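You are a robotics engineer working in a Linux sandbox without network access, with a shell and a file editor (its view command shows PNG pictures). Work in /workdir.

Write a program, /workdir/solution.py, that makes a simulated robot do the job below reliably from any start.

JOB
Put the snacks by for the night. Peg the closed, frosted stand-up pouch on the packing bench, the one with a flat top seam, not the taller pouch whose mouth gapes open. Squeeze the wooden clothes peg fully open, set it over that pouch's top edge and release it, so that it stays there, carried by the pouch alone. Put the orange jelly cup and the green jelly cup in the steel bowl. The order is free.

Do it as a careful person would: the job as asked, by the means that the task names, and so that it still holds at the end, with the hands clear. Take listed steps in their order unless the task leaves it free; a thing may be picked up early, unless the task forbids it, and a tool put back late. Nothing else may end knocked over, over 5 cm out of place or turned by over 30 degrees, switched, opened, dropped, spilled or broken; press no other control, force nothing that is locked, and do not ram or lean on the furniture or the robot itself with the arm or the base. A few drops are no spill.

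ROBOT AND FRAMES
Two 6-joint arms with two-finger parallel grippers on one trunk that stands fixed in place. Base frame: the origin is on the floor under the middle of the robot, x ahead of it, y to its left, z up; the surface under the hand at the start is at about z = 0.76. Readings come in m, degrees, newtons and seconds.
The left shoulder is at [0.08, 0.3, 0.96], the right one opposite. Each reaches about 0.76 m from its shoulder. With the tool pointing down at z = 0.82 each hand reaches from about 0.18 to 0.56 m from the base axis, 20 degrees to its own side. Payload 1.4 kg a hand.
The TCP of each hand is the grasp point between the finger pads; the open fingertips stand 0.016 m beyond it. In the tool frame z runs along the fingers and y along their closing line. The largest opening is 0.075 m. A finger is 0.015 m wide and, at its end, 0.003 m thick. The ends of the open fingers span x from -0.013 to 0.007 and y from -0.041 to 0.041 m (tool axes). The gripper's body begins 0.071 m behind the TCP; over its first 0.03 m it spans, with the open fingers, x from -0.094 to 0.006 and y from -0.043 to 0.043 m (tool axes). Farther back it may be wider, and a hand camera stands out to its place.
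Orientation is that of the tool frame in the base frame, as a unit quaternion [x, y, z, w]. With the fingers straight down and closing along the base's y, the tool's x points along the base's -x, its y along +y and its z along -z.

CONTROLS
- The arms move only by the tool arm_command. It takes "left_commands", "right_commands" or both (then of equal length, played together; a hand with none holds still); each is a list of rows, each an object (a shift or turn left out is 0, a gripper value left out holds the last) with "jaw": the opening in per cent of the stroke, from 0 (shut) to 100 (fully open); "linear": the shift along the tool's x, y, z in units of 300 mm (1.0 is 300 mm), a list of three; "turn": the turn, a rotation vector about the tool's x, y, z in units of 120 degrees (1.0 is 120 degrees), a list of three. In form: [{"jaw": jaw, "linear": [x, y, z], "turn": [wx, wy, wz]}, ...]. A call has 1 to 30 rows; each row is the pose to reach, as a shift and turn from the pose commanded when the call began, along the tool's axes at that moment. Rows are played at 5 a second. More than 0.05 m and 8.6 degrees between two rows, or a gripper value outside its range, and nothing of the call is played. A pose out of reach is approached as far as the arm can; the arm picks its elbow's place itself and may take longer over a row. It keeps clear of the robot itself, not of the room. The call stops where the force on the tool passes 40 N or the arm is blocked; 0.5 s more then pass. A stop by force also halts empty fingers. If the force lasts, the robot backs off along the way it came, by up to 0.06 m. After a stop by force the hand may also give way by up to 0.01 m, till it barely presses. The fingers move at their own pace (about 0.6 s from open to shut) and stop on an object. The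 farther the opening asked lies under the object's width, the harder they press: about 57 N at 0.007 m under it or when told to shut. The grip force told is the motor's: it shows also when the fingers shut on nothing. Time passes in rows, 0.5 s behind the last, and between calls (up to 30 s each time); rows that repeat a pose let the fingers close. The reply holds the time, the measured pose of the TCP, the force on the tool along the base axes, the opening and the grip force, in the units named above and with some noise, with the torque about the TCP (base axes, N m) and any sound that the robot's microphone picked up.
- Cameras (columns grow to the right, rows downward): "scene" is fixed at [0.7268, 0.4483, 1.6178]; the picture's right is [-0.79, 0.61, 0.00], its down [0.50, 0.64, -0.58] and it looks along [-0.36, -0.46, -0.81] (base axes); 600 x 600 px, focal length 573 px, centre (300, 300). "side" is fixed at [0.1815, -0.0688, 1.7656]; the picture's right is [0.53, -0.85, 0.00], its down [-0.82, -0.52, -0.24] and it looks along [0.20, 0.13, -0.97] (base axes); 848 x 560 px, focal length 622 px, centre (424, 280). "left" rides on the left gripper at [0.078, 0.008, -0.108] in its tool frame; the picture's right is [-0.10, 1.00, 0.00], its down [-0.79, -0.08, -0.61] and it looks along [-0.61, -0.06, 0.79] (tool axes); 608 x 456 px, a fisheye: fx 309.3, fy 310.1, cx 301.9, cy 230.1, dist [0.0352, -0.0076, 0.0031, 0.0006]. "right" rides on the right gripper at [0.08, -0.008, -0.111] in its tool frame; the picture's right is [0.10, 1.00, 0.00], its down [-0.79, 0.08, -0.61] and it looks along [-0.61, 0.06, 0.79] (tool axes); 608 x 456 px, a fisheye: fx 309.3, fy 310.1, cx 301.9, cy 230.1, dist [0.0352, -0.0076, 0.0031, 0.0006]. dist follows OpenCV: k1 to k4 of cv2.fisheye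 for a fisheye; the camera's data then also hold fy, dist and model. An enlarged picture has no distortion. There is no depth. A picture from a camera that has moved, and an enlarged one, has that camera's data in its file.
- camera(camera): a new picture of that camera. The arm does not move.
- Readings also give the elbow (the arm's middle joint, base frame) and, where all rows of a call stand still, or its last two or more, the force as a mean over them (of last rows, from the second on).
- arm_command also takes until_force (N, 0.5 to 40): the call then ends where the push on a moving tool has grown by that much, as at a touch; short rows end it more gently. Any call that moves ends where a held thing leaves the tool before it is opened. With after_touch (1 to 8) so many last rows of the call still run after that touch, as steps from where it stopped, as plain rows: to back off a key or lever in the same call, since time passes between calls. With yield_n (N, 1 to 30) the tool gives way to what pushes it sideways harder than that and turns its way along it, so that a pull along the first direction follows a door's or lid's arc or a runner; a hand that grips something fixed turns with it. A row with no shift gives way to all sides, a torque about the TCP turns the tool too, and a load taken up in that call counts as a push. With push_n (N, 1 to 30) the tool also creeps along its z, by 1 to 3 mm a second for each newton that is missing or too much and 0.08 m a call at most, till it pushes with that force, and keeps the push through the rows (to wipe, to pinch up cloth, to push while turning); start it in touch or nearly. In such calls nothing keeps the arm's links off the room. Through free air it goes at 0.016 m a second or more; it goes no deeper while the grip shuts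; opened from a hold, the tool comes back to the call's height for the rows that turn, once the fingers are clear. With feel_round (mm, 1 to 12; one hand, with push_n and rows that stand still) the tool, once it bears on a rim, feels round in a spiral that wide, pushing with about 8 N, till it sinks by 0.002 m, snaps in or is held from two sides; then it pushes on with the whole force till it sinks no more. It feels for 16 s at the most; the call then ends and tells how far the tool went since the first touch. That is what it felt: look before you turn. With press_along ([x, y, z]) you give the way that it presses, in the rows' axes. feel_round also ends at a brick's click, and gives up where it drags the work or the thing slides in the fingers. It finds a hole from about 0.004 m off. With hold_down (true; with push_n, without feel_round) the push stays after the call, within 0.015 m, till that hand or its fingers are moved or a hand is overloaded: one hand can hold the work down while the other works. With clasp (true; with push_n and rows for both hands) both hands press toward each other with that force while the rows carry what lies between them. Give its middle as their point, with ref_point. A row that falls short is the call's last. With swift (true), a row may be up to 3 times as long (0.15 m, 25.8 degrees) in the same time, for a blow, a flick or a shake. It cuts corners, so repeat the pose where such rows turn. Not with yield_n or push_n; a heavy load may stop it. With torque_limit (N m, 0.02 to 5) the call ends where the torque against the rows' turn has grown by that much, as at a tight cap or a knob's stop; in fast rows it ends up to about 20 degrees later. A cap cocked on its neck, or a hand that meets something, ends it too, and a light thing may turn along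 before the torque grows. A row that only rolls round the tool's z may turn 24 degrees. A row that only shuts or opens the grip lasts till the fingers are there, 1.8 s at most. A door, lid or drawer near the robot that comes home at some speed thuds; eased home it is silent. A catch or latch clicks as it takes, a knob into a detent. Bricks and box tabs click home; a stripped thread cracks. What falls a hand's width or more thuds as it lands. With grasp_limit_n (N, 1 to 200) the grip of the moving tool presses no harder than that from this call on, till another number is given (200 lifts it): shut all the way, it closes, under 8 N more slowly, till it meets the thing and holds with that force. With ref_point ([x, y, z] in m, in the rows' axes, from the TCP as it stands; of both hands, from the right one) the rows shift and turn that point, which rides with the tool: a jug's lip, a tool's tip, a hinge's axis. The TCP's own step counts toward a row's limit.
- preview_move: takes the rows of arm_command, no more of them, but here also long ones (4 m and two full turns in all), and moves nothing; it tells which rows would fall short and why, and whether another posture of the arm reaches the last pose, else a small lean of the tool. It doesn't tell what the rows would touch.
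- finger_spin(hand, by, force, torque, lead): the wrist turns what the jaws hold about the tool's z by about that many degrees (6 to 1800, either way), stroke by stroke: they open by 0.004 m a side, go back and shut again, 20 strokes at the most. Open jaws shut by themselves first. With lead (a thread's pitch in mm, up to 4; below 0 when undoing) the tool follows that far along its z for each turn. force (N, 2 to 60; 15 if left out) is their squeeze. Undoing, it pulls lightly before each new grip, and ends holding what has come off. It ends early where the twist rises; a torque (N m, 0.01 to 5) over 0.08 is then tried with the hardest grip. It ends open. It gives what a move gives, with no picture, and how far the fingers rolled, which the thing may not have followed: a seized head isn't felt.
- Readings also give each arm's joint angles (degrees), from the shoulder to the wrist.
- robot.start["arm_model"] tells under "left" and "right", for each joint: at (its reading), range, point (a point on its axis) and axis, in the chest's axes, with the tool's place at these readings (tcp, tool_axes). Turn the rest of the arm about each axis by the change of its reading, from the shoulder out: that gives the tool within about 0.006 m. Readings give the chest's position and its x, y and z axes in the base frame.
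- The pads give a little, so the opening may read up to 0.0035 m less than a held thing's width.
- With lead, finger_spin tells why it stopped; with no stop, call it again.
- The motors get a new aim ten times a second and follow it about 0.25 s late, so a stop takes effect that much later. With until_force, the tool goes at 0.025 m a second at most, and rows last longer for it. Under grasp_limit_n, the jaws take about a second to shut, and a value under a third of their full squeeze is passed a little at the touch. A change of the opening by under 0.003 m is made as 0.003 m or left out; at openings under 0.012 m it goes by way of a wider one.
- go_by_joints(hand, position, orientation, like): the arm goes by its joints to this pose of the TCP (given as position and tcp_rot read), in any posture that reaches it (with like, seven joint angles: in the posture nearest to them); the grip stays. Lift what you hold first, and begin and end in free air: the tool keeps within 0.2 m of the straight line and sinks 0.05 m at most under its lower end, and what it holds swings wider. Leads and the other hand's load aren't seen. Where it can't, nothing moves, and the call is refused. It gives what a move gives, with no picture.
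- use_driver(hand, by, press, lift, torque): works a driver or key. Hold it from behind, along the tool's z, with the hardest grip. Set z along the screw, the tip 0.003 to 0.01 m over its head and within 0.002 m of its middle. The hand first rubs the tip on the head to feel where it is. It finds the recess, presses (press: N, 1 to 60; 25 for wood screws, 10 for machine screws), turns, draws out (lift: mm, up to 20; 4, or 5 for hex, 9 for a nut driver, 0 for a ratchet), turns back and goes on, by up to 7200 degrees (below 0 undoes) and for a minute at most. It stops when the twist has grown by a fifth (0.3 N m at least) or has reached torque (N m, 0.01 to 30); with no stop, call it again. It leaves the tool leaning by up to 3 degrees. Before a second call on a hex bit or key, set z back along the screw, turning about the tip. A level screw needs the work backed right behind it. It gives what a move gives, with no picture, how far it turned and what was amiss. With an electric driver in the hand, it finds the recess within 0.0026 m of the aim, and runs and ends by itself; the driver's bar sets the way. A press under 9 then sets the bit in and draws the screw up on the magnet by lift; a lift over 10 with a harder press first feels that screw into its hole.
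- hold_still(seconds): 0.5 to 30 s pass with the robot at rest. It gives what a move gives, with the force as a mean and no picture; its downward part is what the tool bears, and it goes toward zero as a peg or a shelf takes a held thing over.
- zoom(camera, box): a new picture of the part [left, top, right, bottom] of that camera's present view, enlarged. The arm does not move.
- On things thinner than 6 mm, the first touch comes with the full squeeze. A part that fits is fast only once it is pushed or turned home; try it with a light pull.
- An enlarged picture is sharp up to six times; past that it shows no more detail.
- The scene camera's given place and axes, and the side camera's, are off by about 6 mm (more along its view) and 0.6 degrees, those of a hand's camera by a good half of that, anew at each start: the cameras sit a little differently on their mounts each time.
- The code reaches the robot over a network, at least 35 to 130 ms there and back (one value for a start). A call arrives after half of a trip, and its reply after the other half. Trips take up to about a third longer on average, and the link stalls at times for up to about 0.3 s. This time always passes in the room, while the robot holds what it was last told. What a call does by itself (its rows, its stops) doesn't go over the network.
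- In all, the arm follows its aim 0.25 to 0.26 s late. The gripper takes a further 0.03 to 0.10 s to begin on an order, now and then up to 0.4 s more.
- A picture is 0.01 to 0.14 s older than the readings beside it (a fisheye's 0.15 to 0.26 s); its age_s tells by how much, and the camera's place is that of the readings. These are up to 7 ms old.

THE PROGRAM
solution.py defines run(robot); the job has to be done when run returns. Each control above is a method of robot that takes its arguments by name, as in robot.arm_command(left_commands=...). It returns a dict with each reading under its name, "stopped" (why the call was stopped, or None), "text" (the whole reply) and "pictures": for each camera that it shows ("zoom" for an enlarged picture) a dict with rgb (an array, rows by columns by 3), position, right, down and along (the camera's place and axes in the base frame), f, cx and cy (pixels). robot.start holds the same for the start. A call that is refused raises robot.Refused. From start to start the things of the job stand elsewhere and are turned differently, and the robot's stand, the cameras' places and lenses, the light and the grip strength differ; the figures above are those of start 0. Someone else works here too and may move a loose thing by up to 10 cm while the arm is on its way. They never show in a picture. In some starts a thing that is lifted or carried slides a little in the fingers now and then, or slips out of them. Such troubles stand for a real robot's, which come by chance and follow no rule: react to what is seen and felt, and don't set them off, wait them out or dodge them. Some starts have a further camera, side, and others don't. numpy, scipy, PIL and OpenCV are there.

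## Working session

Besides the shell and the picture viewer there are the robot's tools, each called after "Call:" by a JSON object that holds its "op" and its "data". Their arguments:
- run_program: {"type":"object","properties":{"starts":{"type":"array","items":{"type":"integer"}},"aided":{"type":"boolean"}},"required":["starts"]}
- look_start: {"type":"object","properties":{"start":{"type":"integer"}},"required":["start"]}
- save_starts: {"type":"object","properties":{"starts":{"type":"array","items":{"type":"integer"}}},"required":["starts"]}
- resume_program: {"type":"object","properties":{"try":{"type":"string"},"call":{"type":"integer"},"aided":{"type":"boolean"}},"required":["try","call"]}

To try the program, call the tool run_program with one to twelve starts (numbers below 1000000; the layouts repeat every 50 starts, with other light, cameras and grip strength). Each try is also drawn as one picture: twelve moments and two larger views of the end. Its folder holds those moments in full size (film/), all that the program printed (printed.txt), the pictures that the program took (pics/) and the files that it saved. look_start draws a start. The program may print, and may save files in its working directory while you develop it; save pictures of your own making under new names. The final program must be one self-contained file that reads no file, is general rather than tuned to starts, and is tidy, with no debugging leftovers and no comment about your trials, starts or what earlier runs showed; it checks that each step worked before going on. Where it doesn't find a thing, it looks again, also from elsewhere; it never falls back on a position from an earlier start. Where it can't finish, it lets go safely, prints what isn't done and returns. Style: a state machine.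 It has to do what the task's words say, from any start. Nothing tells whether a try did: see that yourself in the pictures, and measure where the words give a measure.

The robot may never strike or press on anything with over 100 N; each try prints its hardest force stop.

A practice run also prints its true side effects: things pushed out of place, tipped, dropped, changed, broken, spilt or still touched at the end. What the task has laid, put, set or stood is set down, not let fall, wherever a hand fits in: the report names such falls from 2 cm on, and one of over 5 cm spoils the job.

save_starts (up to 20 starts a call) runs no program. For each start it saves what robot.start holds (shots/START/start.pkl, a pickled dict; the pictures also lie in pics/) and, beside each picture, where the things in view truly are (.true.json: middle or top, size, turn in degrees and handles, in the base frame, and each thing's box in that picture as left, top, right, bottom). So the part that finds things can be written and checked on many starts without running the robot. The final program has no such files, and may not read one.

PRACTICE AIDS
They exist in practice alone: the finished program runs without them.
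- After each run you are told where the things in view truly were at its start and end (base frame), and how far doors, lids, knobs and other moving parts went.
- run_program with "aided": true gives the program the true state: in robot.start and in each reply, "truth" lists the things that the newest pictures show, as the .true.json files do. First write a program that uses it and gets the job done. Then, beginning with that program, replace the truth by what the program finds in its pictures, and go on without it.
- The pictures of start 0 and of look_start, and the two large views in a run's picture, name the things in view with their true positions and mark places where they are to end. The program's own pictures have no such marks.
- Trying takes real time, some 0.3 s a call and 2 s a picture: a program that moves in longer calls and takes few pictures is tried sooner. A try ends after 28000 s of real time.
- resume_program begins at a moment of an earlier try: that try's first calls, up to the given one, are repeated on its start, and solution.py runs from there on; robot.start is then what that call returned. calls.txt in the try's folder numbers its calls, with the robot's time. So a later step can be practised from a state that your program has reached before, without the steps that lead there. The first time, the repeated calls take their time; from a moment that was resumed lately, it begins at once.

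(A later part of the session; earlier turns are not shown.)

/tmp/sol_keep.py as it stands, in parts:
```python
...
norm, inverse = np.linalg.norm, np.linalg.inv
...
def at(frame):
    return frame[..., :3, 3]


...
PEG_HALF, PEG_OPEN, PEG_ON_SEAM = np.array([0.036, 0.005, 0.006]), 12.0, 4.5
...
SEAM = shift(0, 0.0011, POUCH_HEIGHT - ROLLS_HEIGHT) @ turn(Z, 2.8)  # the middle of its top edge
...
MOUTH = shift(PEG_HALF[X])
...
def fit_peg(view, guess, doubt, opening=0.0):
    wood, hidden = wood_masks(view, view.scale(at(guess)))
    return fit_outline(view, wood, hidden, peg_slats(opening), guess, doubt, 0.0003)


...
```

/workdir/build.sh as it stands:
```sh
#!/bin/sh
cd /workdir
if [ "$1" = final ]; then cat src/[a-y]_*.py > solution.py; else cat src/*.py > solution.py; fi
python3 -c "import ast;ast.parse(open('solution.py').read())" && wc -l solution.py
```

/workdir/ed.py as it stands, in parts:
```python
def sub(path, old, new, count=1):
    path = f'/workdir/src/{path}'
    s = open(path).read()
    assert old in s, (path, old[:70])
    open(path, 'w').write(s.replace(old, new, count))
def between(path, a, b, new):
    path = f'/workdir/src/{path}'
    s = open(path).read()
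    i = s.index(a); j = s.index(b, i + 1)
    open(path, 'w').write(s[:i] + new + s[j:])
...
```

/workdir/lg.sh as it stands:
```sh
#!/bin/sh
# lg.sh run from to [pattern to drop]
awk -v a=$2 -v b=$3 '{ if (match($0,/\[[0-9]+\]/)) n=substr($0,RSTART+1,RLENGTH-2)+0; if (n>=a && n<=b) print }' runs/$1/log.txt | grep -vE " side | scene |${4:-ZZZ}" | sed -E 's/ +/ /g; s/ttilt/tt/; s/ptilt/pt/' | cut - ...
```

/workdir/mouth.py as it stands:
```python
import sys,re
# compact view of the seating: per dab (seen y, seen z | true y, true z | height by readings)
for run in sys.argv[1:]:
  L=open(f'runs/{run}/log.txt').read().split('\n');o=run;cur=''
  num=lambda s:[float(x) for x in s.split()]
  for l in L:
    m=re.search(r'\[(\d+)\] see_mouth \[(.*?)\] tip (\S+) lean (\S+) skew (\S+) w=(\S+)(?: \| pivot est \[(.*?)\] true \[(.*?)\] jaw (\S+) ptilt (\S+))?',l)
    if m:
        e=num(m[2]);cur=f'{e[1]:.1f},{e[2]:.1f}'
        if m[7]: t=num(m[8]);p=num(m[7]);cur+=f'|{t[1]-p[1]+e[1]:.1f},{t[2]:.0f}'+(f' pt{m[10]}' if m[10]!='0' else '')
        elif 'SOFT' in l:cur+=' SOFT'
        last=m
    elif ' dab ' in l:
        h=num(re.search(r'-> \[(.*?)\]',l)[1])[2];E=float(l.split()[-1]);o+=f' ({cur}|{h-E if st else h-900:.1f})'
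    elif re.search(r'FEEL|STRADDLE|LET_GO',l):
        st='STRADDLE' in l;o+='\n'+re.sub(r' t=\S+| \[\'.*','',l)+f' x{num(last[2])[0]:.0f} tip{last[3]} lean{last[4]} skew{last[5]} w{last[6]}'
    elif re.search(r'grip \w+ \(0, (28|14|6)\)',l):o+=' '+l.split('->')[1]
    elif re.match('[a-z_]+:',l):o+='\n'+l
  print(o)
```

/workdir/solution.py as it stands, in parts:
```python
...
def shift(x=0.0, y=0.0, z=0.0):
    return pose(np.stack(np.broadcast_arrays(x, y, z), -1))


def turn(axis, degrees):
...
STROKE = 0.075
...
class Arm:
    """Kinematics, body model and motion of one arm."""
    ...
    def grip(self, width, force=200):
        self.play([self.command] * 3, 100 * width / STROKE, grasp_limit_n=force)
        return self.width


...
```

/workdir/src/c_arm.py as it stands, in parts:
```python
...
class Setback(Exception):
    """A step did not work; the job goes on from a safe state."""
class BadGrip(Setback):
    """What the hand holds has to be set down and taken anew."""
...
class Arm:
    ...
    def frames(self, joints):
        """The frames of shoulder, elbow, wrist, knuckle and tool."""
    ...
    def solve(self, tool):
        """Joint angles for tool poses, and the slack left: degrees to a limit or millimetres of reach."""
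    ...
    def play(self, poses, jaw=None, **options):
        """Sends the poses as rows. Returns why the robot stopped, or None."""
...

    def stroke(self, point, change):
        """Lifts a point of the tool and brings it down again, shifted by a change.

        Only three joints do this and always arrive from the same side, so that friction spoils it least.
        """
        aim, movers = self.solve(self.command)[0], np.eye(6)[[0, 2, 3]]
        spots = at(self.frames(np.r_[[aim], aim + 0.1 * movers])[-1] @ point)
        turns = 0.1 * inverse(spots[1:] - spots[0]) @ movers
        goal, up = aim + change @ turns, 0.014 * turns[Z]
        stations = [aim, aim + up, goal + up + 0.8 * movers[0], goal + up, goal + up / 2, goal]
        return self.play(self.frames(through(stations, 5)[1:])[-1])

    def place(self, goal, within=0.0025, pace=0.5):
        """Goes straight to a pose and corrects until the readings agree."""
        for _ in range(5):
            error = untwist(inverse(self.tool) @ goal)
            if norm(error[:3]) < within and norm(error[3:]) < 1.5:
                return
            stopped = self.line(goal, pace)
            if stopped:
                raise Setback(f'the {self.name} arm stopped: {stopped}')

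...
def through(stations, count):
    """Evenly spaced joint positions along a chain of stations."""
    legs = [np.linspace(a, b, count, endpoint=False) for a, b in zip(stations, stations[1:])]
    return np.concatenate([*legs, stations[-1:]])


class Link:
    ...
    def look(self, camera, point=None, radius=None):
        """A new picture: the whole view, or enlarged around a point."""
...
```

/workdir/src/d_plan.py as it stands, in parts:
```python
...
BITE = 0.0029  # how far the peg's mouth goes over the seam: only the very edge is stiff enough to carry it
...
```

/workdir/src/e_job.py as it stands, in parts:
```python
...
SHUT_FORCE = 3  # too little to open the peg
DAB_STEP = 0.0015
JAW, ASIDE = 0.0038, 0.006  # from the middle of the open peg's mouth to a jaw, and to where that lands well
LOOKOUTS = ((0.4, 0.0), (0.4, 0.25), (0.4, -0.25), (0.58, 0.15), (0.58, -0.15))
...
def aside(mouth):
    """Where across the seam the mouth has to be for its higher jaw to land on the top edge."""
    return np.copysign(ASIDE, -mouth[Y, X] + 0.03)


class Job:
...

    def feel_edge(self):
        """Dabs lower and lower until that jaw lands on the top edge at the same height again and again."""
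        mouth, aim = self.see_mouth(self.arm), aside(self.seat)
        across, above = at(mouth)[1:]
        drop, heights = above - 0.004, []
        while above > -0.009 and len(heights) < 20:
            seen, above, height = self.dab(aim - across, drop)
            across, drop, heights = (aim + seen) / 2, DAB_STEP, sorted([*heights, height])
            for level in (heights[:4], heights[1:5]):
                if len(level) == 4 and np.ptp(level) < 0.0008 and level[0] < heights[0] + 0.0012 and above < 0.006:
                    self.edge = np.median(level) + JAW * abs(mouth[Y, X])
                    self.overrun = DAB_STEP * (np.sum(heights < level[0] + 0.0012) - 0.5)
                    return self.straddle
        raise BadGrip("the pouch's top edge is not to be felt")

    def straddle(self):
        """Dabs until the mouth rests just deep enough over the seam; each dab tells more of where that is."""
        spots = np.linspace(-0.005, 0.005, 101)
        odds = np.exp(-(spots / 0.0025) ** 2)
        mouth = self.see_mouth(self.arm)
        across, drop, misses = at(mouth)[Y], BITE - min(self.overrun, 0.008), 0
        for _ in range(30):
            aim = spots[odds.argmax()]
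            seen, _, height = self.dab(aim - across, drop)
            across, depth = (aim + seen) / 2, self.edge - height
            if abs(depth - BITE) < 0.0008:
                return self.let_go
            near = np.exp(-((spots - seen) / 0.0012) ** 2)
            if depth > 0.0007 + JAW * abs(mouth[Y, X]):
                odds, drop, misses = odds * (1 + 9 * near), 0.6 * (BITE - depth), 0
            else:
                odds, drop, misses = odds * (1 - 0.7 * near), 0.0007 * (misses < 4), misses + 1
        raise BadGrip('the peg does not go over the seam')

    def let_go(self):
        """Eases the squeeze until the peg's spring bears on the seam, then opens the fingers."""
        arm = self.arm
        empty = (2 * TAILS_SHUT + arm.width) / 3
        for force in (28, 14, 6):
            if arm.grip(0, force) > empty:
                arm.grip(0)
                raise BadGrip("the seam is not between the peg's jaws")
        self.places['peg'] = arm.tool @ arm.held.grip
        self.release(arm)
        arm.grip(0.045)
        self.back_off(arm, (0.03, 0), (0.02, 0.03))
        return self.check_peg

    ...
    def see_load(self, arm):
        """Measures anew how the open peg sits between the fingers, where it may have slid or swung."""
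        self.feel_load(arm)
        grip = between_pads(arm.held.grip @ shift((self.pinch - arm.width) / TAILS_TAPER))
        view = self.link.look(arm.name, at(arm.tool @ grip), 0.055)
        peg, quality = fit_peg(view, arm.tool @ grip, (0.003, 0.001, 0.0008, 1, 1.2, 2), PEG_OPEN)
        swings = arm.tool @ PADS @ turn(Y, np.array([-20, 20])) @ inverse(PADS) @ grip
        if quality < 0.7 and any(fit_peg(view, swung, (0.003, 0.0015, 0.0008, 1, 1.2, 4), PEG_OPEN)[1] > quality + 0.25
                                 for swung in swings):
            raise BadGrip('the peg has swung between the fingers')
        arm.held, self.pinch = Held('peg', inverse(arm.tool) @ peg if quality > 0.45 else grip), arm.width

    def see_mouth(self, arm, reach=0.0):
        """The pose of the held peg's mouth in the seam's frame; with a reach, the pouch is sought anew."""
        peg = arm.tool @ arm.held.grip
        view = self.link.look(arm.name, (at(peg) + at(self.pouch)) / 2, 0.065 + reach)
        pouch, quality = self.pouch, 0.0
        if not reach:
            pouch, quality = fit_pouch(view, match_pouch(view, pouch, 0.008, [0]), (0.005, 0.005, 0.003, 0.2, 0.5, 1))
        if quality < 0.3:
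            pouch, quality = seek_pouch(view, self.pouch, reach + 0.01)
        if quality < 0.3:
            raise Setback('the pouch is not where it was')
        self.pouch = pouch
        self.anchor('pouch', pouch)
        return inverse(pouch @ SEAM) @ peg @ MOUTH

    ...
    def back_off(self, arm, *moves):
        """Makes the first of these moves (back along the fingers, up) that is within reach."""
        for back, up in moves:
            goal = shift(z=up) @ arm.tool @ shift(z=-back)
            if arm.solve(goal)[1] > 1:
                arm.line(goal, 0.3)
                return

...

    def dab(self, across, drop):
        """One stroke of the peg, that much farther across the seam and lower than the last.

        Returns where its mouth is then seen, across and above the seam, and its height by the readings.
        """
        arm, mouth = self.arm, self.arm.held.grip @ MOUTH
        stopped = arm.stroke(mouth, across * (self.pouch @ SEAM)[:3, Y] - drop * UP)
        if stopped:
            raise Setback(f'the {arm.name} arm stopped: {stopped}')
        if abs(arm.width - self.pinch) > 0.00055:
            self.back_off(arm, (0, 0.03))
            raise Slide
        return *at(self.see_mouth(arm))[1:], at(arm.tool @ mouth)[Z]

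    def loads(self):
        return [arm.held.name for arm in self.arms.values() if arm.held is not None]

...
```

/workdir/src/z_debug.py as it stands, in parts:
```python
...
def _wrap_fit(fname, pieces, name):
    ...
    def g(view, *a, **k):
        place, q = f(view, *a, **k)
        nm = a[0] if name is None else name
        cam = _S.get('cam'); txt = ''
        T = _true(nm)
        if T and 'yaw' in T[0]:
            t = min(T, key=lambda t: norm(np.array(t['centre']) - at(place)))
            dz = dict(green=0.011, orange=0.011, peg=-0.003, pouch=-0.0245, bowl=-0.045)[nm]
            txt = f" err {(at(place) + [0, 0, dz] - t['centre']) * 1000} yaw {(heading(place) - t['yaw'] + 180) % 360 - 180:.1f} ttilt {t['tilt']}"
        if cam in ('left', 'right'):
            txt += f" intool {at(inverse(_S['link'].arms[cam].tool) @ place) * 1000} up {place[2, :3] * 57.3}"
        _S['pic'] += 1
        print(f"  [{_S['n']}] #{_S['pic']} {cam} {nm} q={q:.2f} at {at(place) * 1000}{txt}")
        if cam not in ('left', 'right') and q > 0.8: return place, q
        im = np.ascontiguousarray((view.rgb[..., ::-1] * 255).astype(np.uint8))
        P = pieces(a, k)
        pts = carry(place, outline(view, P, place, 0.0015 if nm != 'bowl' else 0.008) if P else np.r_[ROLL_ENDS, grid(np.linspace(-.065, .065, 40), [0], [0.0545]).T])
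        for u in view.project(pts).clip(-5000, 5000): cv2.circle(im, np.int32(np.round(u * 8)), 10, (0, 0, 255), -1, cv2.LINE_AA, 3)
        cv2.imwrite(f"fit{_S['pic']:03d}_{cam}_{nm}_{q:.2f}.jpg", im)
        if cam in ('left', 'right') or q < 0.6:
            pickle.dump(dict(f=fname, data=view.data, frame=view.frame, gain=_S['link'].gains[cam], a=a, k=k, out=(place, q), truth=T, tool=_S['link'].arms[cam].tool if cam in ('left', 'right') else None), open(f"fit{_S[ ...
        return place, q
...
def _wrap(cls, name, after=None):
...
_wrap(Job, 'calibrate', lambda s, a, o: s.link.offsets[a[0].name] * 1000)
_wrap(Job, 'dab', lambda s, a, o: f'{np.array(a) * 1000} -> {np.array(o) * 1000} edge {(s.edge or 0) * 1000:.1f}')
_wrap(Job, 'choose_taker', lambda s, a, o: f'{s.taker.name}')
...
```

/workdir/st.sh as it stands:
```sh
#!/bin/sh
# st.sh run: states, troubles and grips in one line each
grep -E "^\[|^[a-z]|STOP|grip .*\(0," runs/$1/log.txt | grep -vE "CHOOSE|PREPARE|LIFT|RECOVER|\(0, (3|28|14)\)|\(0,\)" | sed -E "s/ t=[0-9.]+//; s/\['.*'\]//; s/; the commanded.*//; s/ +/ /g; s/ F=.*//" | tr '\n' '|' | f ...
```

```bash
cd /workdir && cat ed.py && cat > p1.py <<'E'
from ed import *
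between(C, "    def stroke(self, point, change):", "    def place(", '''    def stroke(self, point, direction, distance, drop):
        """Lifts a point of the tool and brings it down again, a distance aside and a drop lower.

        The shoulder alone does the lifting, so that a blocked stroke pushes only downward.
        All joints arrive from the same side each time, so that friction spoils the stroke least.
        """
        aim, movers = self.solve(self.command)[0], np.eye(6)[[0, 1, 3]]
        spots = at(self.frames(np.r_[[aim], aim + 0.1 * movers])[-1] @ point)
        level = direction @ inverse(spots[1:] - spots[0]) @ movers * 0.1 * (abs(distance) > 0.0004)
        rise = 0.1 * movers[1] / (spots[2] - spots[0])[Z]
        goal, up = aim + distance * level - drop * rise, 0.025 * rise
        stations = [aim, aim + up, goal + up + 0.006 * level, goal + up, goal + up / 2, goal]
        return self.play(self.frames(through(stations, 5)[1:])[-1])

''')
between(E, "    def feel_edge(self):", "    def let_go(self):", '''    def feel_edge(self):
        """Dabs lower and lower until that jaw lands on the top edge at the same height again and again."""
        mouth, aim = self.see_mouth(self.arm), aside(self.seat)
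        across, above = at(mouth)[1:]
        aside_by, drop, heights, self.overrun = aim - across, above - 0.004, [], 0.0
        while above > -0.009 and len(heights) < 20:
            across, above, height = self.dab(aside_by, drop)
            heights = sorted([*heights, height])
            self.overrun = self.overrun + drop if height > heights[0] + 1e-9 or 0 else self.overrun
            landings = np.sum(heights < heights[0] + 0.0015)
            aside_by, drop = (aim - across) / 2, DAB_STEP * (landings < 5)
            for level in (heights[:4], heights[1:5]):
                if len(level) == 4 and np.ptp(level) < 0.0008 and level[0] < heights[0] + 0.0012 and above < 0.006:
                    self.edge = np.median(level) + JAW * abs(mouth[Y, X])
                    self.overrun = DAB_STEP * (min(np.sum(heights < level[0] + 0.0012), 5) - 0.5)
                    return self.straddle
        raise BadGrip("the pouch's top edge is not to be felt")

    def straddle(self):
        """Dabs until the mouth rests just deep enough over the seam; each dab tells more of where that is."""
        spots = np.linspace(-0.005, 0.005, 101)
        odds = np.exp(-(spots / 0.0025) ** 2)
        mouth = self.see_mouth(self.arm)
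        aim, aside_by, drop, misses, hits = 0.0, -at(mouth)[Y], BITE - self.overrun, 0, 0
        for _ in range(30):
            across, _, height = self.dab(aside_by, drop)
            depth, near = self.edge - height, np.exp(-((spots - across) / 0.0012) ** 2)
            if abs(depth - BITE) < 0.0006:
                return self.let_go
            if depth > 0.0007 + JAW * abs(mouth[Y, X]):
                odds, misses, hits = odds * (1 + 9 * near), 0, hits + 1
                aim, aside_by, drop = across, 0.0, max(0.8 / hits, 0.35) * (BITE - depth)
            else:
                odds, misses, start = odds * (1 - 0.7 * near), misses + 1, (aim + across) / 2
                aim = spots[odds.argmax()]
                aside_by, drop = aim - start, 0.0007 * (misses < 5)
        raise BadGrip('the peg does not go over the seam')

''')
sub(E, "            self.overrun = self.overrun + drop if height > heights[0] + 1e-9 or 0 else self.overrun\n", "")
sub(E, "aside_by, drop, heights, self.overrun = aim - across, above - 0.004, [], 0.0", "aside_by, drop, heights = aim - across, above - 0.004, []")
between(E, "    def see_mouth(", "        pouch, quality = self.pouch, 0.0", '''    def see_mouth(self, arm, reach=0.0):
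        """The pose of the held peg's mouth in the seam's frame; with a reach, the pouch is sought anew."""
        peg = arm.tool @ arm.held.grip
        view = self.link.look(arm.name, (at(peg) + at(self.pouch)) / 2, 0.065 + reach)
        crept, quality = fit_peg(view, peg, CREEP, PEG_OPEN)
        peg = crept if quality > 0.6 else peg
''')
sub(E, "peg, quality = fit_peg(view, arm.tool @ grip, (0.003, 0.001, 0.0008, 1, 1.2, 2), PEG_OPEN)", "peg, quality = fit_peg(view, arm.tool @ grip, CREEP, PEG_OPEN)")
sub(E, "DAB_STEP = 0.0015\n", "CREEP = (0.003, 0.001, 0.0008, 1, 1.2, 2)  # how far the squeezed peg may move between the fingers\nDAB_STEP = 0.0015\n")
between(E, "    def dab(", "    def loads(", '''    def dab(self, aside_by, drop):
        """One stroke of the peg, that much farther across the seam and lower than the last.

        Returns where its mouth is then seen, across and above the seam, and its height by the readings.
        """
        arm = self.arm
        stopped = arm.stroke(arm.held.grip @ MOUTH, (self.pouch @ SEAM)[:3, Y] * [1, 1, 0], aside_by, drop)
        if stopped:
            raise Setback(f'the {arm.name} arm stopped: {stopped}')
        if abs(arm.width - self.pinch) > 0.00055:
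            self.back_off(arm, (0, 0.03))
            raise Slide
        mouth = self.see_mouth(arm)
        return *at(mouth)[1:], at(self.pouch @ SEAM @ mouth)[Z]

''')
sub(G, "_wrap(Job, 'dab',", "_wrap(Job, 'dab',")
sub(G, "        if cam not in ('left', 'right') and q > 0.8: return place, q\n", "        if cam not in ('left', 'right') and q > 0.8 or 'see_mouth' in [x.name for x in traceback.extract_stack()] and nm == 'peg': return place, q\n")
E
python3 p1.py && ./build.sh && echo peg > todo.txt
```

```text
def sub(path, old, new, count=1):
    path = f'/workdir/src/{path}'
    s = open(path).read()
    assert old in s, (path, old[:70])
    open(path, 'w').write(s.replace(old, new, count))
def between(path, a, b, new):
    path = f'/workdir/src/{path}'
    s = open(path).read()
    i = s.index(a); j = s.index(b, i + 1)
    open(path, 'w').write(s[:i] + new + s[j:])
A, B, C, D, E, G = 'a_geometry.py', 'b_vision.py', 'c_arm.py', 'd_plan.py', 'e_job.py', 'z_debug.py'
1714 solution.py
```

Call:
{"op": "run_program", "data": {"starts": [15,19,14], "aided": true}}

```text
start 15: the program ran to its end; ended at 275 s after 148 calls; force stops 0; side effects: none; picture: runs/079_start15/film.png
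truly, at the start (base frame, m): clothes peg jaw middle [0.395, -0.043, 0.769], turned to -0.0 degrees (shut 0.0, open 12.0); clothes peg middle [0.4, -0.044, 0.763], turned 172.0 degrees; green wafer roll pouch middle [0.597, 0.082, 0.84], turned 99.0 degrees; jelly cup middle [0.346, 0.289, 0.771], turned 157.0 degrees; steel mixing bowl middle [0.67, -0.193, 0.805], turned 73.0 degrees; jelly cup middle [0.266, -0.139, 0.771], turned 14.0 degrees; memo pad middle [0.529, 0.28, 0.764], turned -110.0 degrees; sealer timer dial middle [0.511, -0.415, 0.791], turned to 0.0 degrees (shut 0.0, open 240.0); clear wrapper middle [0.571, 0.311, 0.76], its own corners [[0.538, 0.349, 0.76], [0.53, 0.28, 0.76], [0.605, 0.272, 0.76], [0.612, 0.341, 0.76]], 100% lying open; sealer arm middle [0.663, -0.42, 0.902], turned to -0.0 degrees (shut 0.0, open 20.0); heat sealer middle [0.68, -0.42, 0.809], turned -90.0 degrees; tea carton flap middle [0.677, 0.162, 0.768], turned to 52.0 degrees (shut 0.0, open 88.0); foil tea packet middle [0.745, 0.167, 0.77], turned 94.0 degrees; tea carton middle [0.743, 0.167, 0.772], turned 94.0 degrees; spiral biscuit middle [0.802, 0.413, 0.791], turned 128.0 degrees; spiral biscuit middle [0.807, 0.387, 0.777], turned 137.0 degrees
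truly, at the end (base frame, m): clothes peg jaw middle [0.58, 0.132, 0.95], turned to 5.2 degrees (shut 0.0, open 12.0); clothes peg middle [0.586, 0.133, 0.955], turned -16.0 degrees; green wafer roll pouch middle [0.597, 0.082, 0.84], turned 99.0 degrees; jelly cup middle [0.346, 0.289, 0.771], turned 157.0 degrees; steel mixing bowl middle [0.67, -0.193, 0.805], turned 73.0 degrees; jelly cup middle [0.266, -0.139, 0.771], turned 14.0 degrees; sealer timer dial middle [0.511, -0.415, 0.791], turned to 0.0 degrees (shut 0.0, open 240.0); memo pad middle [0.529, 0.28, 0.764], turned -110.0 degrees; sealer arm middle [0.663, -0.42, 0.902], turned to -0.0 degrees (shut 0.0, open 20.0); clear wrapper middle [0.571, 0.311, 0.76], its own corners [[0.538, 0.349, 0.76], [0.53, 0.28, 0.76], [0.605, 0.272, 0.76], [0.612, 0.341, 0.76]], 100% lying open; heat sealer middle [0.68, -0.42, 0.809], turned -90.0 degrees
truly, parts that move: clothes peg jaw turns from 0 (shut) to 12 (open) degrees: -0 at the start, -0 to 12 on the way, 5.2 at the end; sealer timer dial turns from 0 (shut) to 240 (open) degrees: 0 at the start, 0 to 0 on the way, 0 at the end; sealer arm turns from 0 (shut) to 20 (open) degrees: -0 at the start, -0 to -0 on the way, -0 at the end; tea carton flap turns from 0 (shut) to 88 (open) degrees: 52 at the start, 52 to 52 on the way, 52 at the end
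All done.

start 19: the program ran to its end; ended at 388 s after 249 calls; force stops 0; side effects: none; picture: runs/079_start19/film.png
truly, at the start (base frame, m): clothes peg jaw middle [0.447, 0.04, 0.769], turned to -0.0 degrees (shut 0.0, open 12.0); clothes peg middle [0.451, 0.042, 0.763], turned -154.0 degrees; green wafer roll pouch middle [0.554, 0.132, 0.84], turned 96.0 degrees; jelly cup middle [0.358, 0.133, 0.771], turned -118.0 degrees; steel mixing bowl middle [0.704, -0.132, 0.805], turned 143.0 degrees; jelly cup middle [0.433, -0.022, 0.771], turned 2.0 degrees; sealer timer dial middle [0.561, -0.365, 0.791], turned to 0.0 degrees (shut 0.0, open 240.0); memo pad middle [0.579, 0.33, 0.764], turned -110.0 degrees; clear wrapper middle [0.621, 0.361, 0.76], its own corners [[0.588, 0.399, 0.76], [0.58, 0.33, 0.76], [0.655, 0.322, 0.76], [0.662, 0.391, 0.76]], 100% lying open; sealer arm middle [0.713, -0.37, 0.902], turned to -0.0 degrees (shut 0.0, open 20.0); heat sealer middle [0.73, -0.37, 0.809], turned -90.0 degrees; tea carton flap middle [0.727, 0.212, 0.768], turned to 52.0 degrees (shut 0.0, open 88.0); foil tea packet middle [0.795, 0.217, 0.77], turned 94.0 degrees; tea carton middle [0.793, 0.217, 0.772], turned 94.0 degrees
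truly, at the end (base frame, m): clothes peg jaw middle [0.357, 0.249, 0.765], turned to -0.0 degrees (shut 0.0, open 12.0); clothes peg middle [0.365, 0.251, 0.765], turned -114.0 degrees; green wafer roll pouch middle [0.554, 0.132, 0.84], turned 95.0 degrees; jelly cup middle [0.358, 0.133, 0.771], turned -118.0 degrees; steel mixing bowl middle [0.704, -0.132, 0.805], turned 143.0 degrees; jelly cup middle [0.433, -0.022, 0.771], turned 2.0 degrees; sealer timer dial middle [0.561, -0.365, 0.791], turned to 0.0 degrees (shut 0.0, open 240.0); memo pad middle [0.579, 0.33, 0.764], turned -110.0 degrees; sealer arm middle [0.713, -0.37, 0.902], turned to -0.0 degrees (shut 0.0, open 20.0); clear wrapper middle [0.621, 0.361, 0.76], its own corners [[0.588, 0.399, 0.76], [0.58, 0.33, 0.76], [0.655, 0.322, 0.76], [0.662, 0.391, 0.76]], 100% lying open
truly, parts that move: clothes peg jaw turns from 0 (shut) to 12 (open) degrees: -0 at the start, -0 to 12 on the way, -0 at the end; sealer timer dial turns from 0 (shut) to 240 (open) degrees: 0 at the start, 0 to 0 on the way, 0 at the end; sealer arm turns from 0 (shut) to 20 (open) degrees: -0 at the start, -0 to -0 on the way, -0 at the end; tea carton flap turns from 0 (shut) to 88 (open) degrees: 52 at the start, 52 to 52 on the way, 52 at the end
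   STOP stopped in row 5 (left hand): the held thing left the tool; the commanded pose is now the measured one
lift: the peg is not in the left hand
take: the peg is not where it was
   STOP stopped in row 5 (left hand): the held thing left the tool; the commanded pose is now the measured one
lift: the peg is not in the left hand
Not done: the peg on the closed pouch

start 14: the program ran to its end; ended at 362 s after 212 calls; force stops 0; side effects: peg was dropped, not set down; picture: runs/079_start14/film.png
truly, at the start (base frame, m): clothes peg jaw middle [0.397, -0.072, 0.769], turned to -0.0 degrees (shut 0.0, open 12.0); clothes peg middle [0.394, -0.076, 0.763], turned 53.0 degrees; green wafer roll pouch middle [0.611, 0.064, 0.84], turned 107.0 degrees; jelly cup middle [0.508, 0.112, 0.771], turned -174.0 degrees; steel mixing bowl middle [0.722, -0.194, 0.805], turned 145.0 degrees; jelly cup middle [0.481, -0.185, 0.771], turned -108.0 degrees; sealer timer dial middle [0.611, -0.415, 0.791], turned to 0.0 degrees (shut 0.0, open 240.0); memo pad middle [0.629, 0.28, 0.764], turned -110.0 degrees; clear wrapper middle [0.671, 0.311, 0.76], its own corners [[0.638, 0.349, 0.76], [0.63, 0.28, 0.76], [0.705, 0.272, 0.76], [0.712, 0.341, 0.76]], 100% lying open; sealer arm middle [0.763, -0.42, 0.902], turned to -0.0 degrees (shut 0.0, open 20.0); heat sealer middle [0.78, -0.42, 0.809], turned -90.0 degrees; tea carton flap middle [0.777, 0.162, 0.768], turned to 52.0 degrees (shut 0.0, open 88.0)
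truly, at the end (base frame, m): clothes peg jaw middle [0.688, 0.016, 0.763], turned to -0.0 degrees (shut 0.0, open 12.0); clothes peg middle [0.692, 0.013, 0.769], turned 144.0 degrees; green wafer roll pouch middle [0.61, 0.065, 0.84]; jelly cup middle [0.508, 0.112, 0.771], turned -174.0 degrees; steel mixing bowl middle [0.722, -0.194, 0.805], turned 145.0 degrees; jelly cup middle [0.481, -0.185, 0.771], turned -108.0 degrees; sealer timer dial middle [0.611, -0.415, 0.791], turned to 0.0 degrees (shut 0.0, open 240.0); memo pad middle [0.629, 0.28, 0.764], turned -110.0 degrees; clear wrapper middle [0.671, 0.311, 0.76], its own corners [[0.638, 0.349, 0.76], [0.63, 0.28, 0.76], [0.705, 0.272, 0.76], [0.712, 0.341, 0.76]], 100% lying open; sealer arm middle [0.763, -0.42, 0.902], turned to -0.0 degrees (shut 0.0, open 20.0)
truly, parts that move: clothes peg jaw turns from 0 (shut) to 12 (open) degrees: -0 at the start, -0 to 12 on the way, -0 at the end; sealer timer dial turns from 0 (shut) to 240 (open) degrees: 0 at the start, 0 to 0 on the way, 0 at the end; sealer arm turns from 0 (shut) to 20 (open) degrees: -0 at the start, -0 to -0 on the way, -0 at the end; tea carton flap turns from 0 (shut) to 88 (open) degrees: 52 at the start, 52 to 52 on the way, 52 at the end
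no side
check_peg: the peg has not stayed on the pouch
take: no hand can get at the peg
inspect: the peg is not where it was
take: no hand can get at the peg
take: no hand can get at the peg
Not done: the peg on the closed pouch
```

```bash
cd /workdir && python3 mouth.py 079_start15 079_start19 079_start14 | fold -w 220; ./st.sh 079_start19; ./st.sh 079_start14
```

```text
079_start15
[98] FEEL_EDGE x46 tip-3.2 lean0.6 skew0.3 w0.0075 (4.1,23.0|4.9,22|41.2) (5.1,20.5|5.3,20|40.7) (5.2,18.3|5.5,18|38.5) (5.4,16.5|5.6,16|37.1) (6.0,15.0|5.9,14|34.4) (6.9,15.0|6.9,14|34.9) (5.1,15.0|5.9,12|32.6) (4.8,15.
9|4.7,15|36.0) (6.0,13.5|6.2,13|33.6) (6.4,9.7|6.5,9|30.0) (5.3,8.8|6.4,6|26.9) (8.0,5.7|7.7,5|25.5) (6.9,4.7|6.7,4|24.4) (6.5,5.1|6.8,1|22.1) (7.2,1.7|7.0,1|21.2) (5.9,0.9|5.9,0|20.7) (5.3,1.3|4.8,0|20.8) (7.3,1.2|7.0,0
|20.5)
[135] STRADDLE x48 tip-0.6 lean-0.6 skew-1.2 w0.0075 (-0.2,-0.7|-0.7,-3|-2.5)
[138] LET_GO x45 tip-1.8 lean-2.3 skew-1.0 w0.0075  0.0079 F=29.5  0.0088 F=16.3  0.0095 F=10.0
079_start19
lift: the peg is not in the left hand
take: the peg is not where it was
lift: the peg is not in the left hand
[201] FEEL_EDGE x43 tip-5.8 lean-0.7 skew0.0 w0.0074 (7.1,13.4|7.2,16|44.4) (6.4,12.6|6.2,15|43.3) (6.7,12.1|6.4,14|43.3) (8.3,7.7|7.5,10|38.8) (6.1,7.6|5.6,10|38.6) (6.4,4.0|6.0,6|35.0) (6.6,4.7|7.0,6|33.7) (7.0,3.6|6.0
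,5|34.0) (6.2,2.4|6.0,4|32.2) (5.7,2.9|4.9,5|33.2) (6.7,0.7|6.3,2|29.6) (6.9,-1.2|6.5,1|28.5) (6.6,-2.4|6.3,0|27.5) (6.9,-2.8|7.3,0|27.2) (6.1,-3.1|6.1,0|27.3) (6.7,-2.6|7.0,0|27.4)
079_start14
[84] FEEL_EDGE x43 tip-0.0 lean-0.5 skew-0.6 w0.0076 (6.5,7.0|6.9,6|33.6) (7.1,0.6|7.0,0|27.2) (6.9,1.2|7.4,0|27.7) (6.0,1.7|6.6,1|27.8) (6.2,1.2|6.9,0|28.0) (8.7,0.8|8.8,0|27.4)
[97] STRADDLE x43 tip2.8 lean2.1 skew-0.7 w0.0076 (1.9,1.4|2.2,0|-0.1) (-0.8,-4.7|0.8,-5|-4.7) (-0.5,-7.9|0.5,-8|-7.5) (-2.9,3.0|-2.1,3|2.8) (-1.3,1.7|0.1,2|1.5) (-1.4,-0.0|-0.5,0|-0.2) (-0.7,-1.3|0.3,-2|-1.7) (-0.9,-1.0
|0.3,-1|-1.6) (0.0,-0.7|1.1,-1|-1.3) (-0.6,-4.4|0.3,-5|-4.7) (-0.7,-2.0|1.3,-1|-0.9) (-0.4,-2.0|0.3,-2|-1.7) (0.5,-2.0|1.2,-2|-2.1) (-0.5,-1.1|1.1,-2|-2.1) (0.3,-7.1|0.7,-8|-7.4) (-1.3,-3.4|-0.1,-4|-3.8) (-0.9,0.2|-0.1,0
|-0.3) (-1.0,-0.0|-0.1,-1|-1.9) (-0.6,1.1|-0.2,1|0.3) (-0.1,-0.3|0.9,-3|-2.9)
[138] LET_GO x46 tip1.1 lean3.8 skew-0.9 w0.0072  0.0072 F=45.9  0.0072 F=45.9  0.0072 F=45.7
check_peg: the peg has not stayed on the pouch
take: no hand can get at the peg
inspect: the peg is not where it was
take: no hand can get at the peg
take: no hand can get at the peg
[9] INSPECT None|[19] TAKE left| [34] grip left (0, 200) -> 0.0087|[35] RELAY left|[50] INSPECT left|[59] TAKE left| [71] grip left (0, 200) -> 0.0108|[72] RELAY left|[85] INSPECT left|[94] TAKE left| [103] grip left (0, 200) -> 0.0078| STOP stopped in row 5 (left hand): the held thing left the tool|lift: the peg is not in the left hand|[113] INSPECT left|[122] TAKE left|take: the peg is not where it was|[133] INSPECT left|[142] TAKE left| [154] grip left (0, 200) -> 0.0074| STOP stopped in row 5 (left hand): the held thing left the tool|lift: the peg is not in the left hand|[164] INSPECT left|[173] TAKE left| [185] grip left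 (0, 200) -> 0.0074|[188] APPROACH left|[190] HOVER left|[201] FEEL_EDGE left|[234] GIVE_UP left|
no side|[9] INSPECT None|[18] TAKE left| [34] grip right (0, 200) -> 0.0086|[35] RELAY right|[48] INSPECT right|[57] TAKE left| [70] grip left (0, 200) -> 0.0079|[73] APPROACH left|[75] HOVER left|[84] FEEL_EDGE left|[97] STRADDLE left|[138] LET_GO left| [141] grip left (0, 6) -> 0.0072|[144] CHECK_PEG left|check_peg: the peg has not stayed on the pouch|[153] INSPECT left|[162] TAKE left|take: no hand can get at the peg|[168] INSPECT left|inspect: the peg is not where it was|[182] INSPECT left|[191] TAKE left|take: no hand can get at the peg|[197] INSPECT left|[206] TAKE left|take: no hand can get at the peg|[212] GIVE_UP left|
```

```bash
cd /workdir && ./lg.sh 079_start14 68 84 "pouch q=" 150 | grep -vE "line left"; ./lg.sh 079_start14 134 146 "pouch q=" 170; sed -n '138,146p' runs/079_start14/calls.txt | cut -c1-300
```

```text
 [69] #44 left peg q=0.97 at [407.5 57.5 756.4] err [-10.5 7.5 -11.6] yaw 3.7 tt 90 intool [13.7 -1.6 25.4] up [-5.6 56.9 -4.2]
 [69] #45 left peg q=0.98 at [407.5 57.5 755.9] err [-10.5 7.5 -12.1] yaw 3.6 tt 90 intool [13.4 -1.6 25.8] up [-3.9 57. -3.7]
[69] t=86.5 LIFT ['peg'] left
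 SOUND ['heard: thud']
 [70] grip left (0, 200) -> 0.0079 F=53.9
 [71] grip left (0,) -> 0.0079 F=53.5
 [72] grip left (0, 3) -> 0.0115 F=7.2
[73] t=93.5 APPROACH ['peg'] left
[75] t=101.9 HOVER ['peg'] left
 SOUND ['heard: thud']
 [76] grip left (0,) -> 0.0076 F=46.8
 [77] #46 left peg q=0.79 at [576.8 129.9 993.2] err [-5.2 0.9 3.2] yaw -52.7 tt 101 intool [15.6 1.2 27.7] up [-57.2 -2.3 2.4]
 [78] #47 left peg q=0.78 at [576.8 130.1 993.1] err [-5.2 1.1 3.1] yaw -64.6 tt 101 intool [15.8 1.3 27.6] up [-57.1 -3.6 2.4]
 [78] see_mouth [68.5 4. 31. ] tip -4.6 lean -0.1 skew -1.0 w=0.0076 | pivot est [68.5 6.9 30.9] true [71. 7.3 30. ] jaw 12.0 pt 0
 [80] #50 left peg q=0.79 at [584. 108.4 980.1] err [-6. -0.6 4.1] yaw -137.6 tt 96 intool [16.3 1.1 27.3] up [-57.2 -3.4 -2.1]
 [81] #51 left peg q=0.91 at [583.9 109. 979.5] err [-6.1 -0. 3.5] yaw -127.9 tt 96 intool [17.1 1.3 27.1] up [-56.9 -5.9 -2.3]
 [81] see_mouth [46.7 5.8 17.6] tip -0.0 lean -2.3 skew 0.0 w=0.0076 | pivot est [48.1 5.8 17.6] true [49.1 5.6 16. ] jaw 12.0 pt 0
 [83] #53 left peg q=0.85 at [583.8 103.6 975. ] err [-6.2 -0.4 4. ] yaw -153.1 tt 97 intool [16.2 1.1 27.3] up [-57.2 -3.2 -1.9]
 [84] #54 left peg q=0.91 at [583.8 104.2 975. ] err [-6.2 0.2 4. ] yaw -151.5 tt 97 intool [16.6 1.2 26.9] up [-57.1 -3.9 -2.2]
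 [84] see_mouth [43.1 7.6 12.2] tip -0.0 lean -0.5 skew -0.6 w=0.0076 | pivot est [43.4 7.6 12.2] true [44.8 8.3 12. ] jaw 12.0 pt 0
[84] t=108.7 FEEL_EDGE ['peg'] left
 [134] #106 left peg q=0.97 at [591.7 109.1 961.5] err [-5.3 2.1 3.5] yaw 126.4 tt 96 intool [18.8 1.1 25.8] up [-57.2 -0.5 -3.3]
 [134] see_mouth [45.2 -1. -0. ] tip 0.9 lean 2.8 skew -0.7 w=0.0076 | pivot est [43.4 -1.6 -0.1] true [44. -0.7 -1. ] jaw 12.0 pt 0
 [134] dab [0.8 0.7] -> [ -1. -0. 925.6] edge 927.5
 [136] #108 left peg q=0.97 at [591.9 109.1 963.7] err [-5.1 2.1 3.7] yaw 116.0 tt 96 intool [18.9 1.3 25.9] up [-57.2 0.1 -3.2]
 [136] see_mouth [45.5 -0.6 1.1] tip 0.8 lean 3.6 skew -0.5 w=0.0072 | pivot est [43.2 -1.1 1. ] true [44. -0.7 1. ] jaw 12.0 pt 0
 [136] dab [0. 0.3] -> [ -0.6 1.1 927.8] edge 927.5
 [138] #110 left peg q=0.96 at [591. 108.6 960.5] err [-6. 1.6 3.5] yaw 108.5 tt 95 intool [19.2 0.9 26.1] up [-57.2 0.4 -3.7]
 [138] see_mouth [45.9 -0.1 -0.3] tip 1.1 lean 3.8 skew -0.9 w=0.0072 | pivot est [43.6 -0.8 -0.3] true [44.3 0.2 -3. ] jaw 12.0 pt 0
 [138] dab [0.5 0.7] -> [ -0.1 -0.3 924.6] edge 927.5
[138] t=276.3 LET_GO ['peg'] left
 [139] grip left (0, 28) -> 0.0072 F=45.9
 [140] grip left (0, 14) -> 0.0072 F=45.9
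 [141] grip left (0, 6) -> 0.0072 F=45.7
 SOUND ['heard: thud, thud']
 [142] grip left (0.021,) -> 0.0212 F=0.1
 [143] grip left (0.045,) -> 0.0454 F=0.1
 [144] line left left [-5.4 1.9 -4.7 -0.8 -0.4 0.8] F=[3.7, -0.1, -0.9] w=0.0454
[144] t=285.0 CHECK_PEG ['peg'] left
 cover 0.07
138 276.4 s zoom
139 278.1 s arm_command
140 279.2 s arm_command
141 280.4 s arm_command
142 281.8 s arm_command
143 283.2 s arm_command
144 285.0 s arm_command
145 289.6 s hold_still
146 289.6 s zoom
```

```bash
cd /workdir && ./lg.sh 079_start19 32 60 "" 150 | grep -vE "vantage|onto_bench"| head -40;  ./lg.sh 079_start19 100 106 "" 170; ./lg.sh 079_start19 152 157 "" 170;
```

```text
 [32] line left left [-0.6 -0.7 -0.9 0.3 -0. -0.2] F=[2.4, -1.6, 0.3] w=0.0279
 [33] #24 left peg q=1.00 at [450.3 25.7 772.7] err [ -0.7 -16.3 6.7] yaw 1.5 tt 0 intool [-7.6 -2.3 19.6] up [-1.8 4.2 57.1]
 [33] #25 left peg q=1.00 at [450.3 25.7 772.7] err [ -0.7 -16.3 6.7] yaw 1.5 tt 0 intool [-7.7 -2.3 19.6] up [-1.8 4.2 57.1]
[33] t=32.6 LIFT ['peg'] left
 [34] grip left (0, 200) -> 0.0087 F=49.9
 [35] line left left [-2. -1.6 -2.3 0.6 -0.1 -0.3] F=[-0.2, -0.1, -1.8] w=0.0087
[35] t=36.5 RELAY ['peg'] left
 [38] line left left [-1.4 1. -2. -0. -0.5 -0.3] F=[-0.7, 1.3, 2.9] w=0.0087
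 [39] line left left [ 0.2 -0. -0.2 0.2 -0.2 0.5] F=[2.0, 0.7, -2.8] w=0.0087
 [40] line left left [ 2.7 7.6 1.7 -2.2 0.6 -1.6] F=[0.3, -0.9, 4.2] w=0.0087
 [41] line left left [ 2.2 4.8 0. -1.3 -0.3 -0.4] F=[-2.6, 0.2, 7.0] w=0.0087
 [42] grip left (0.021,) -> 0.0203 F=0.1
 [43] line left left [ 0.8 -2.3 -1.2 1. 0.6 0.1] F=[3.9, -1.0, -0.4] w=0.0203
 [44] line left left [ -9.6 -10.2 0.2 2.4 -1.2 2.2] F=[0.4, -1.3, -3.9] w=0.0207
[45] t=59.5 CHOOSE ['peg'] left
[50] t=59.5 INSPECT ['peg'] left
 [50] choose_taker left
 [58] #36 left peg q=0.97 at [395.7 242.7 754.8] err [ 4.7 11.7 -13.2] yaw 178.7 tt 90 intool [ 1.2 19.7 133.7] up [ 2. -2. 57.2]
 [58] trim_cameras [ 3.6 -6.7 0. ]
 fork 0.011
 fork -0.011
 fork -0.933
 fork 0.933
[59] t=65.0 TAKE ['peg'] left
 [60] grip left (0.028,) -> 0.0277 F=0.0
 [100] #62 left peg q=0.99 at [425.7 292.5 759. ] err [-6.3 9.5 -9. ] yaw 0.5 tt 90 intool [16.1 4.4 48.8] up [-5.5 57. -0.8]
 [100] #63 left peg q=0.99 at [425.7 292.5 759. ] err [-6.3 9.5 -9. ] yaw 0.5 tt 90 intool [16.1 4.4 48.8] up [-5.5 57. -0.8]
 [101] line left left [-1.7 -1.4 0.5 0. -0.2 -0. ] F=[1.2, 1.5, 2.4] w=0.0279
 [102] #64 left peg q=0.98 at [425.3 291. 759.9] err [-6.7 8. -8.1] yaw 0.5 tt 90 intool [12.9 -0.9 25.5] up [-4.8 57. -2.5]
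 [102] #65 left peg q=0.98 at [425.3 291. 759.9] err [-6.7 8. -8.1] yaw 0.5 tt 90 intool [12.9 -0.9 25.5] up [-4.8 57. -2.5]
[102] t=128.7 LIFT ['peg'] left
 SOUND ['heard: thud']
 [103] grip left (0, 200) -> 0.0078 F=49.5
 [104] grip left (0,) -> 0.0078 F=50.4
 [105] grip left (0, 3) -> 0.0116 F=5.7
 STOP stopped in row 5 (left hand): the held thing left the tool; the commanded pose is now the measured one
 [106] line left left [ 1.8 -1. -3.5 0.6 0.4 -0.5] F=[1.0, -0.3, -2.0] w=0.0
lift: the peg is not in the left hand
[106] t=135.3 RECOVER ['peg'] left
 [152] line left left [ 0.8 2.1 1.7 -0.5 -0.2 0.2] F=[2.2, 0.8, 3.7] w=0.0279
 [153] #100 left peg q=0.99 at [373.8 253.5 755.9] err [ -7.2 7.5 -12.1] yaw 0.5 tt 90 intool [13.4 2.4 25.9] up [-6.3 56.9 -1.7]
 [153] #101 left peg q=0.99 at [373.8 253.5 755.9] err [ -7.2 7.5 -12.1] yaw 0.5 tt 90 intool [13.4 2.4 25.9] up [-6.3 56.9 -1.7]
[153] t=187.5 LIFT ['peg'] left
 SOUND ['heard: thud']
 [154] grip left (0, 200) -> 0.0074 F=50.1
 [155] grip left (0,) -> 0.0074 F=49.5
 [156] grip left (0, 3) -> 0.0118 F=6.4
 STOP stopped in row 5 (left hand): the held thing left the tool; the commanded pose is now the measured one
 [157] line left left [ 2.2 -2. -2.9 0.8 0.4 0.3] F=[-1.1, 0.2, 0.5] w=0.0
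lift: the peg is not in the left hand
[157] t=195.1 RECOVER ['peg'] left
```

```bash
cd /workdir && cat > x_rel.py <<'E'

np.set_printoptions(precision=1, suppress=True, linewidth=200)
def run(robot):
    class L:
        readings = robot.start
        def move(s, **k):
            s.readings = robot.arm_command(**k); return s.readings['stopped']
    link = L(); name = 'left' if robot.start['left_width'] < 0.012 else 'right'
    arm = Arm(link, name); M = shift(0.017, 0, 0.025) @ turn(Y, -30) @ MOUTH
    def show(tag):
        r = link.readings; T = robot.camera(camera='scene')['truth']
        j = [t for t in T if t['name'] == 'clothes peg jaw']; p = [t for t in T if 'pouch' in t['name'] and 'green' in t['name']]
        print(tag, r['time'], at(arm.tool @ M) * 1000, arm.width, r[name + '_grasp_force'], j and (j[0]['pivot'], j[0]['now']), p and p[0].get('tilt'))
    show('start')
    for f in (28, 14):
        arm.grip(0, f); show(f)
    print([l for l in link.readings['text'].split('\n') if not l.startswith(('left', 'right', 'chest', 'truth'))][:6])
    arm.play([arm.command] * 3, None, grasp_limit_n=14); show('nojaw')
    arm.play([arm.command] * 8, 0, grasp_limit_n=14); show('long')
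    arm.play([arm.command] * 3, 100 * 0.003 / STROKE, grasp_limit_n=28); show('3mm')
    arm.play([arm.command] * 3, 0, grasp_limit_n=14); show('again 14')
    arm.play([arm.command] * 3, 0, grasp_limit_n=6); show('again 6')
E
(cat src/a_*.py src/c_*.py; cat x_rel.py) > solution.py
```

```text
(no output)
```

Call:
{"op": "resume_program", "data": {"try": "079_start14", "call": 138, "aided": true}}

```text
start 14: the program ran to its end; ended at 287 s after 15 calls; force stops 0; side effects: peg is still touched; peg jaw is still touched; picture: runs/080_start14/film.png
truly, at the start (base frame, m): clothes peg jaw middle [0.397, -0.072, 0.769], turned to -0.0 degrees (shut 0.0, open 12.0); clothes peg middle [0.394, -0.076, 0.763], turned 53.0 degrees; green wafer roll pouch middle [0.611, 0.064, 0.84], turned 107.0 degrees; jelly cup middle [0.508, 0.112, 0.771], turned -174.0 degrees; steel mixing bowl middle [0.722, -0.194, 0.805], turned 145.0 degrees; jelly cup middle [0.481, -0.185, 0.771], turned -108.0 degrees; sealer timer dial middle [0.611, -0.415, 0.791], turned to 0.0 degrees (shut 0.0, open 240.0); memo pad middle [0.629, 0.28, 0.764], turned -110.0 degrees; clear wrapper middle [0.671, 0.311, 0.76], its own corners [[0.638, 0.349, 0.76], [0.63, 0.28, 0.76], [0.705, 0.272, 0.76], [0.712, 0.341, 0.76]], 100% lying open; sealer arm middle [0.763, -0.42, 0.902], turned to -0.0 degrees (shut 0.0, open 20.0); heat sealer middle [0.78, -0.42, 0.809], turned -90.0 degrees; tea carton flap middle [0.777, 0.162, 0.768], turned to 52.0 degrees (shut 0.0, open 88.0)
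truly, at the end (base frame, m): clothes peg jaw middle [0.59, 0.105, 0.949], turned to 12.0 degrees (shut 0.0, open 12.0); clothes peg middle [0.597, 0.107, 0.954], turned 85.0 degrees; green wafer roll pouch middle [0.611, 0.065, 0.84], turned 108.0 degrees; jelly cup middle [0.508, 0.112, 0.771], turned -174.0 degrees; steel mixing bowl middle [0.722, -0.194, 0.805], turned 145.0 degrees; jelly cup middle [0.481, -0.185, 0.771], turned -108.0 degrees; memo pad middle [0.629, 0.28, 0.764], turned -110.0 degrees; tea carton flap middle [0.777, 0.162, 0.768], turned to 52.0 degrees (shut 0.0, open 88.0); clear wrapper middle [0.671, 0.311, 0.76], its own corners [[0.638, 0.349, 0.76], [0.63, 0.28, 0.76], [0.705, 0.272, 0.76], [0.712, 0.341, 0.76]], 100% lying open; tea carton middle [0.843, 0.167, 0.772], turned 94.0 degrees; foil tea packet middle [0.845, 0.167, 0.77], turned 94.0 degrees; sealer timer dial middle [0.611, -0.415, 0.791], turned to 0.0 degrees (shut 0.0, open 240.0); vanilla sachet middle [0.947, 0.164, 0.764], turned -108.0 degrees; sealer arm middle [0.763, -0.42, 0.902], turned to -0.0 degrees (shut 0.0, open 20.0)
truly, parts that move: clothes peg jaw turns from 0 (shut) to 12 (open) degrees: -0 at the start, -0 to 12 on the way, 12 at the end; sealer timer dial turns from 0 (shut) to 240 (open) degrees: 0 at the start, 0 to 0 on the way, 0 at the end; sealer arm turns from 0 (shut) to 20 (open) degrees: -0 at the start, -0 to -0 on the way, -0 at the end; tea carton flap turns from 0 (shut) to 88 (open) degrees: 52 at the start, 52 to 52 on the way, 52 at the end
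start 276.4 [586.2 111.  926.8] 0.0072 45.5 ([0.594, 0.106, 0.953], 12.0) 0
28 277.6 [586.2 110.9 927. ] 0.0072 45.8 ([0.594, 0.106, 0.953], 12.0) 0
14 278.9 [586.2 110.9 927. ] 0.0072 45.9 ([0.594, 0.106, 0.953], 12.0) 0
['time: 278.9']
nojaw 280.2 [586.3 110.9 927. ] 0.0072 45.5 ([0.594, 0.106, 0.953], 12.0) 0
long 282.4 [586.4 111.  927. ] 0.0072 45.3 ([0.594, 0.106, 0.953], 12.0) 0
3mm 283.9 [586.4 111.  927. ] 0.0072 45.9 ([0.594, 0.106, 0.953], 12.0) 0
again 14 285.2 [586.5 111.  927. ] 0.0072 45.7 ([0.594, 0.106, 0.953], 12.0) 0
again 6 286.4 [586.5 111.  927. ] 0.0072 45.6 ([0.594, 0.106, 0.953], 12.0) 0
```

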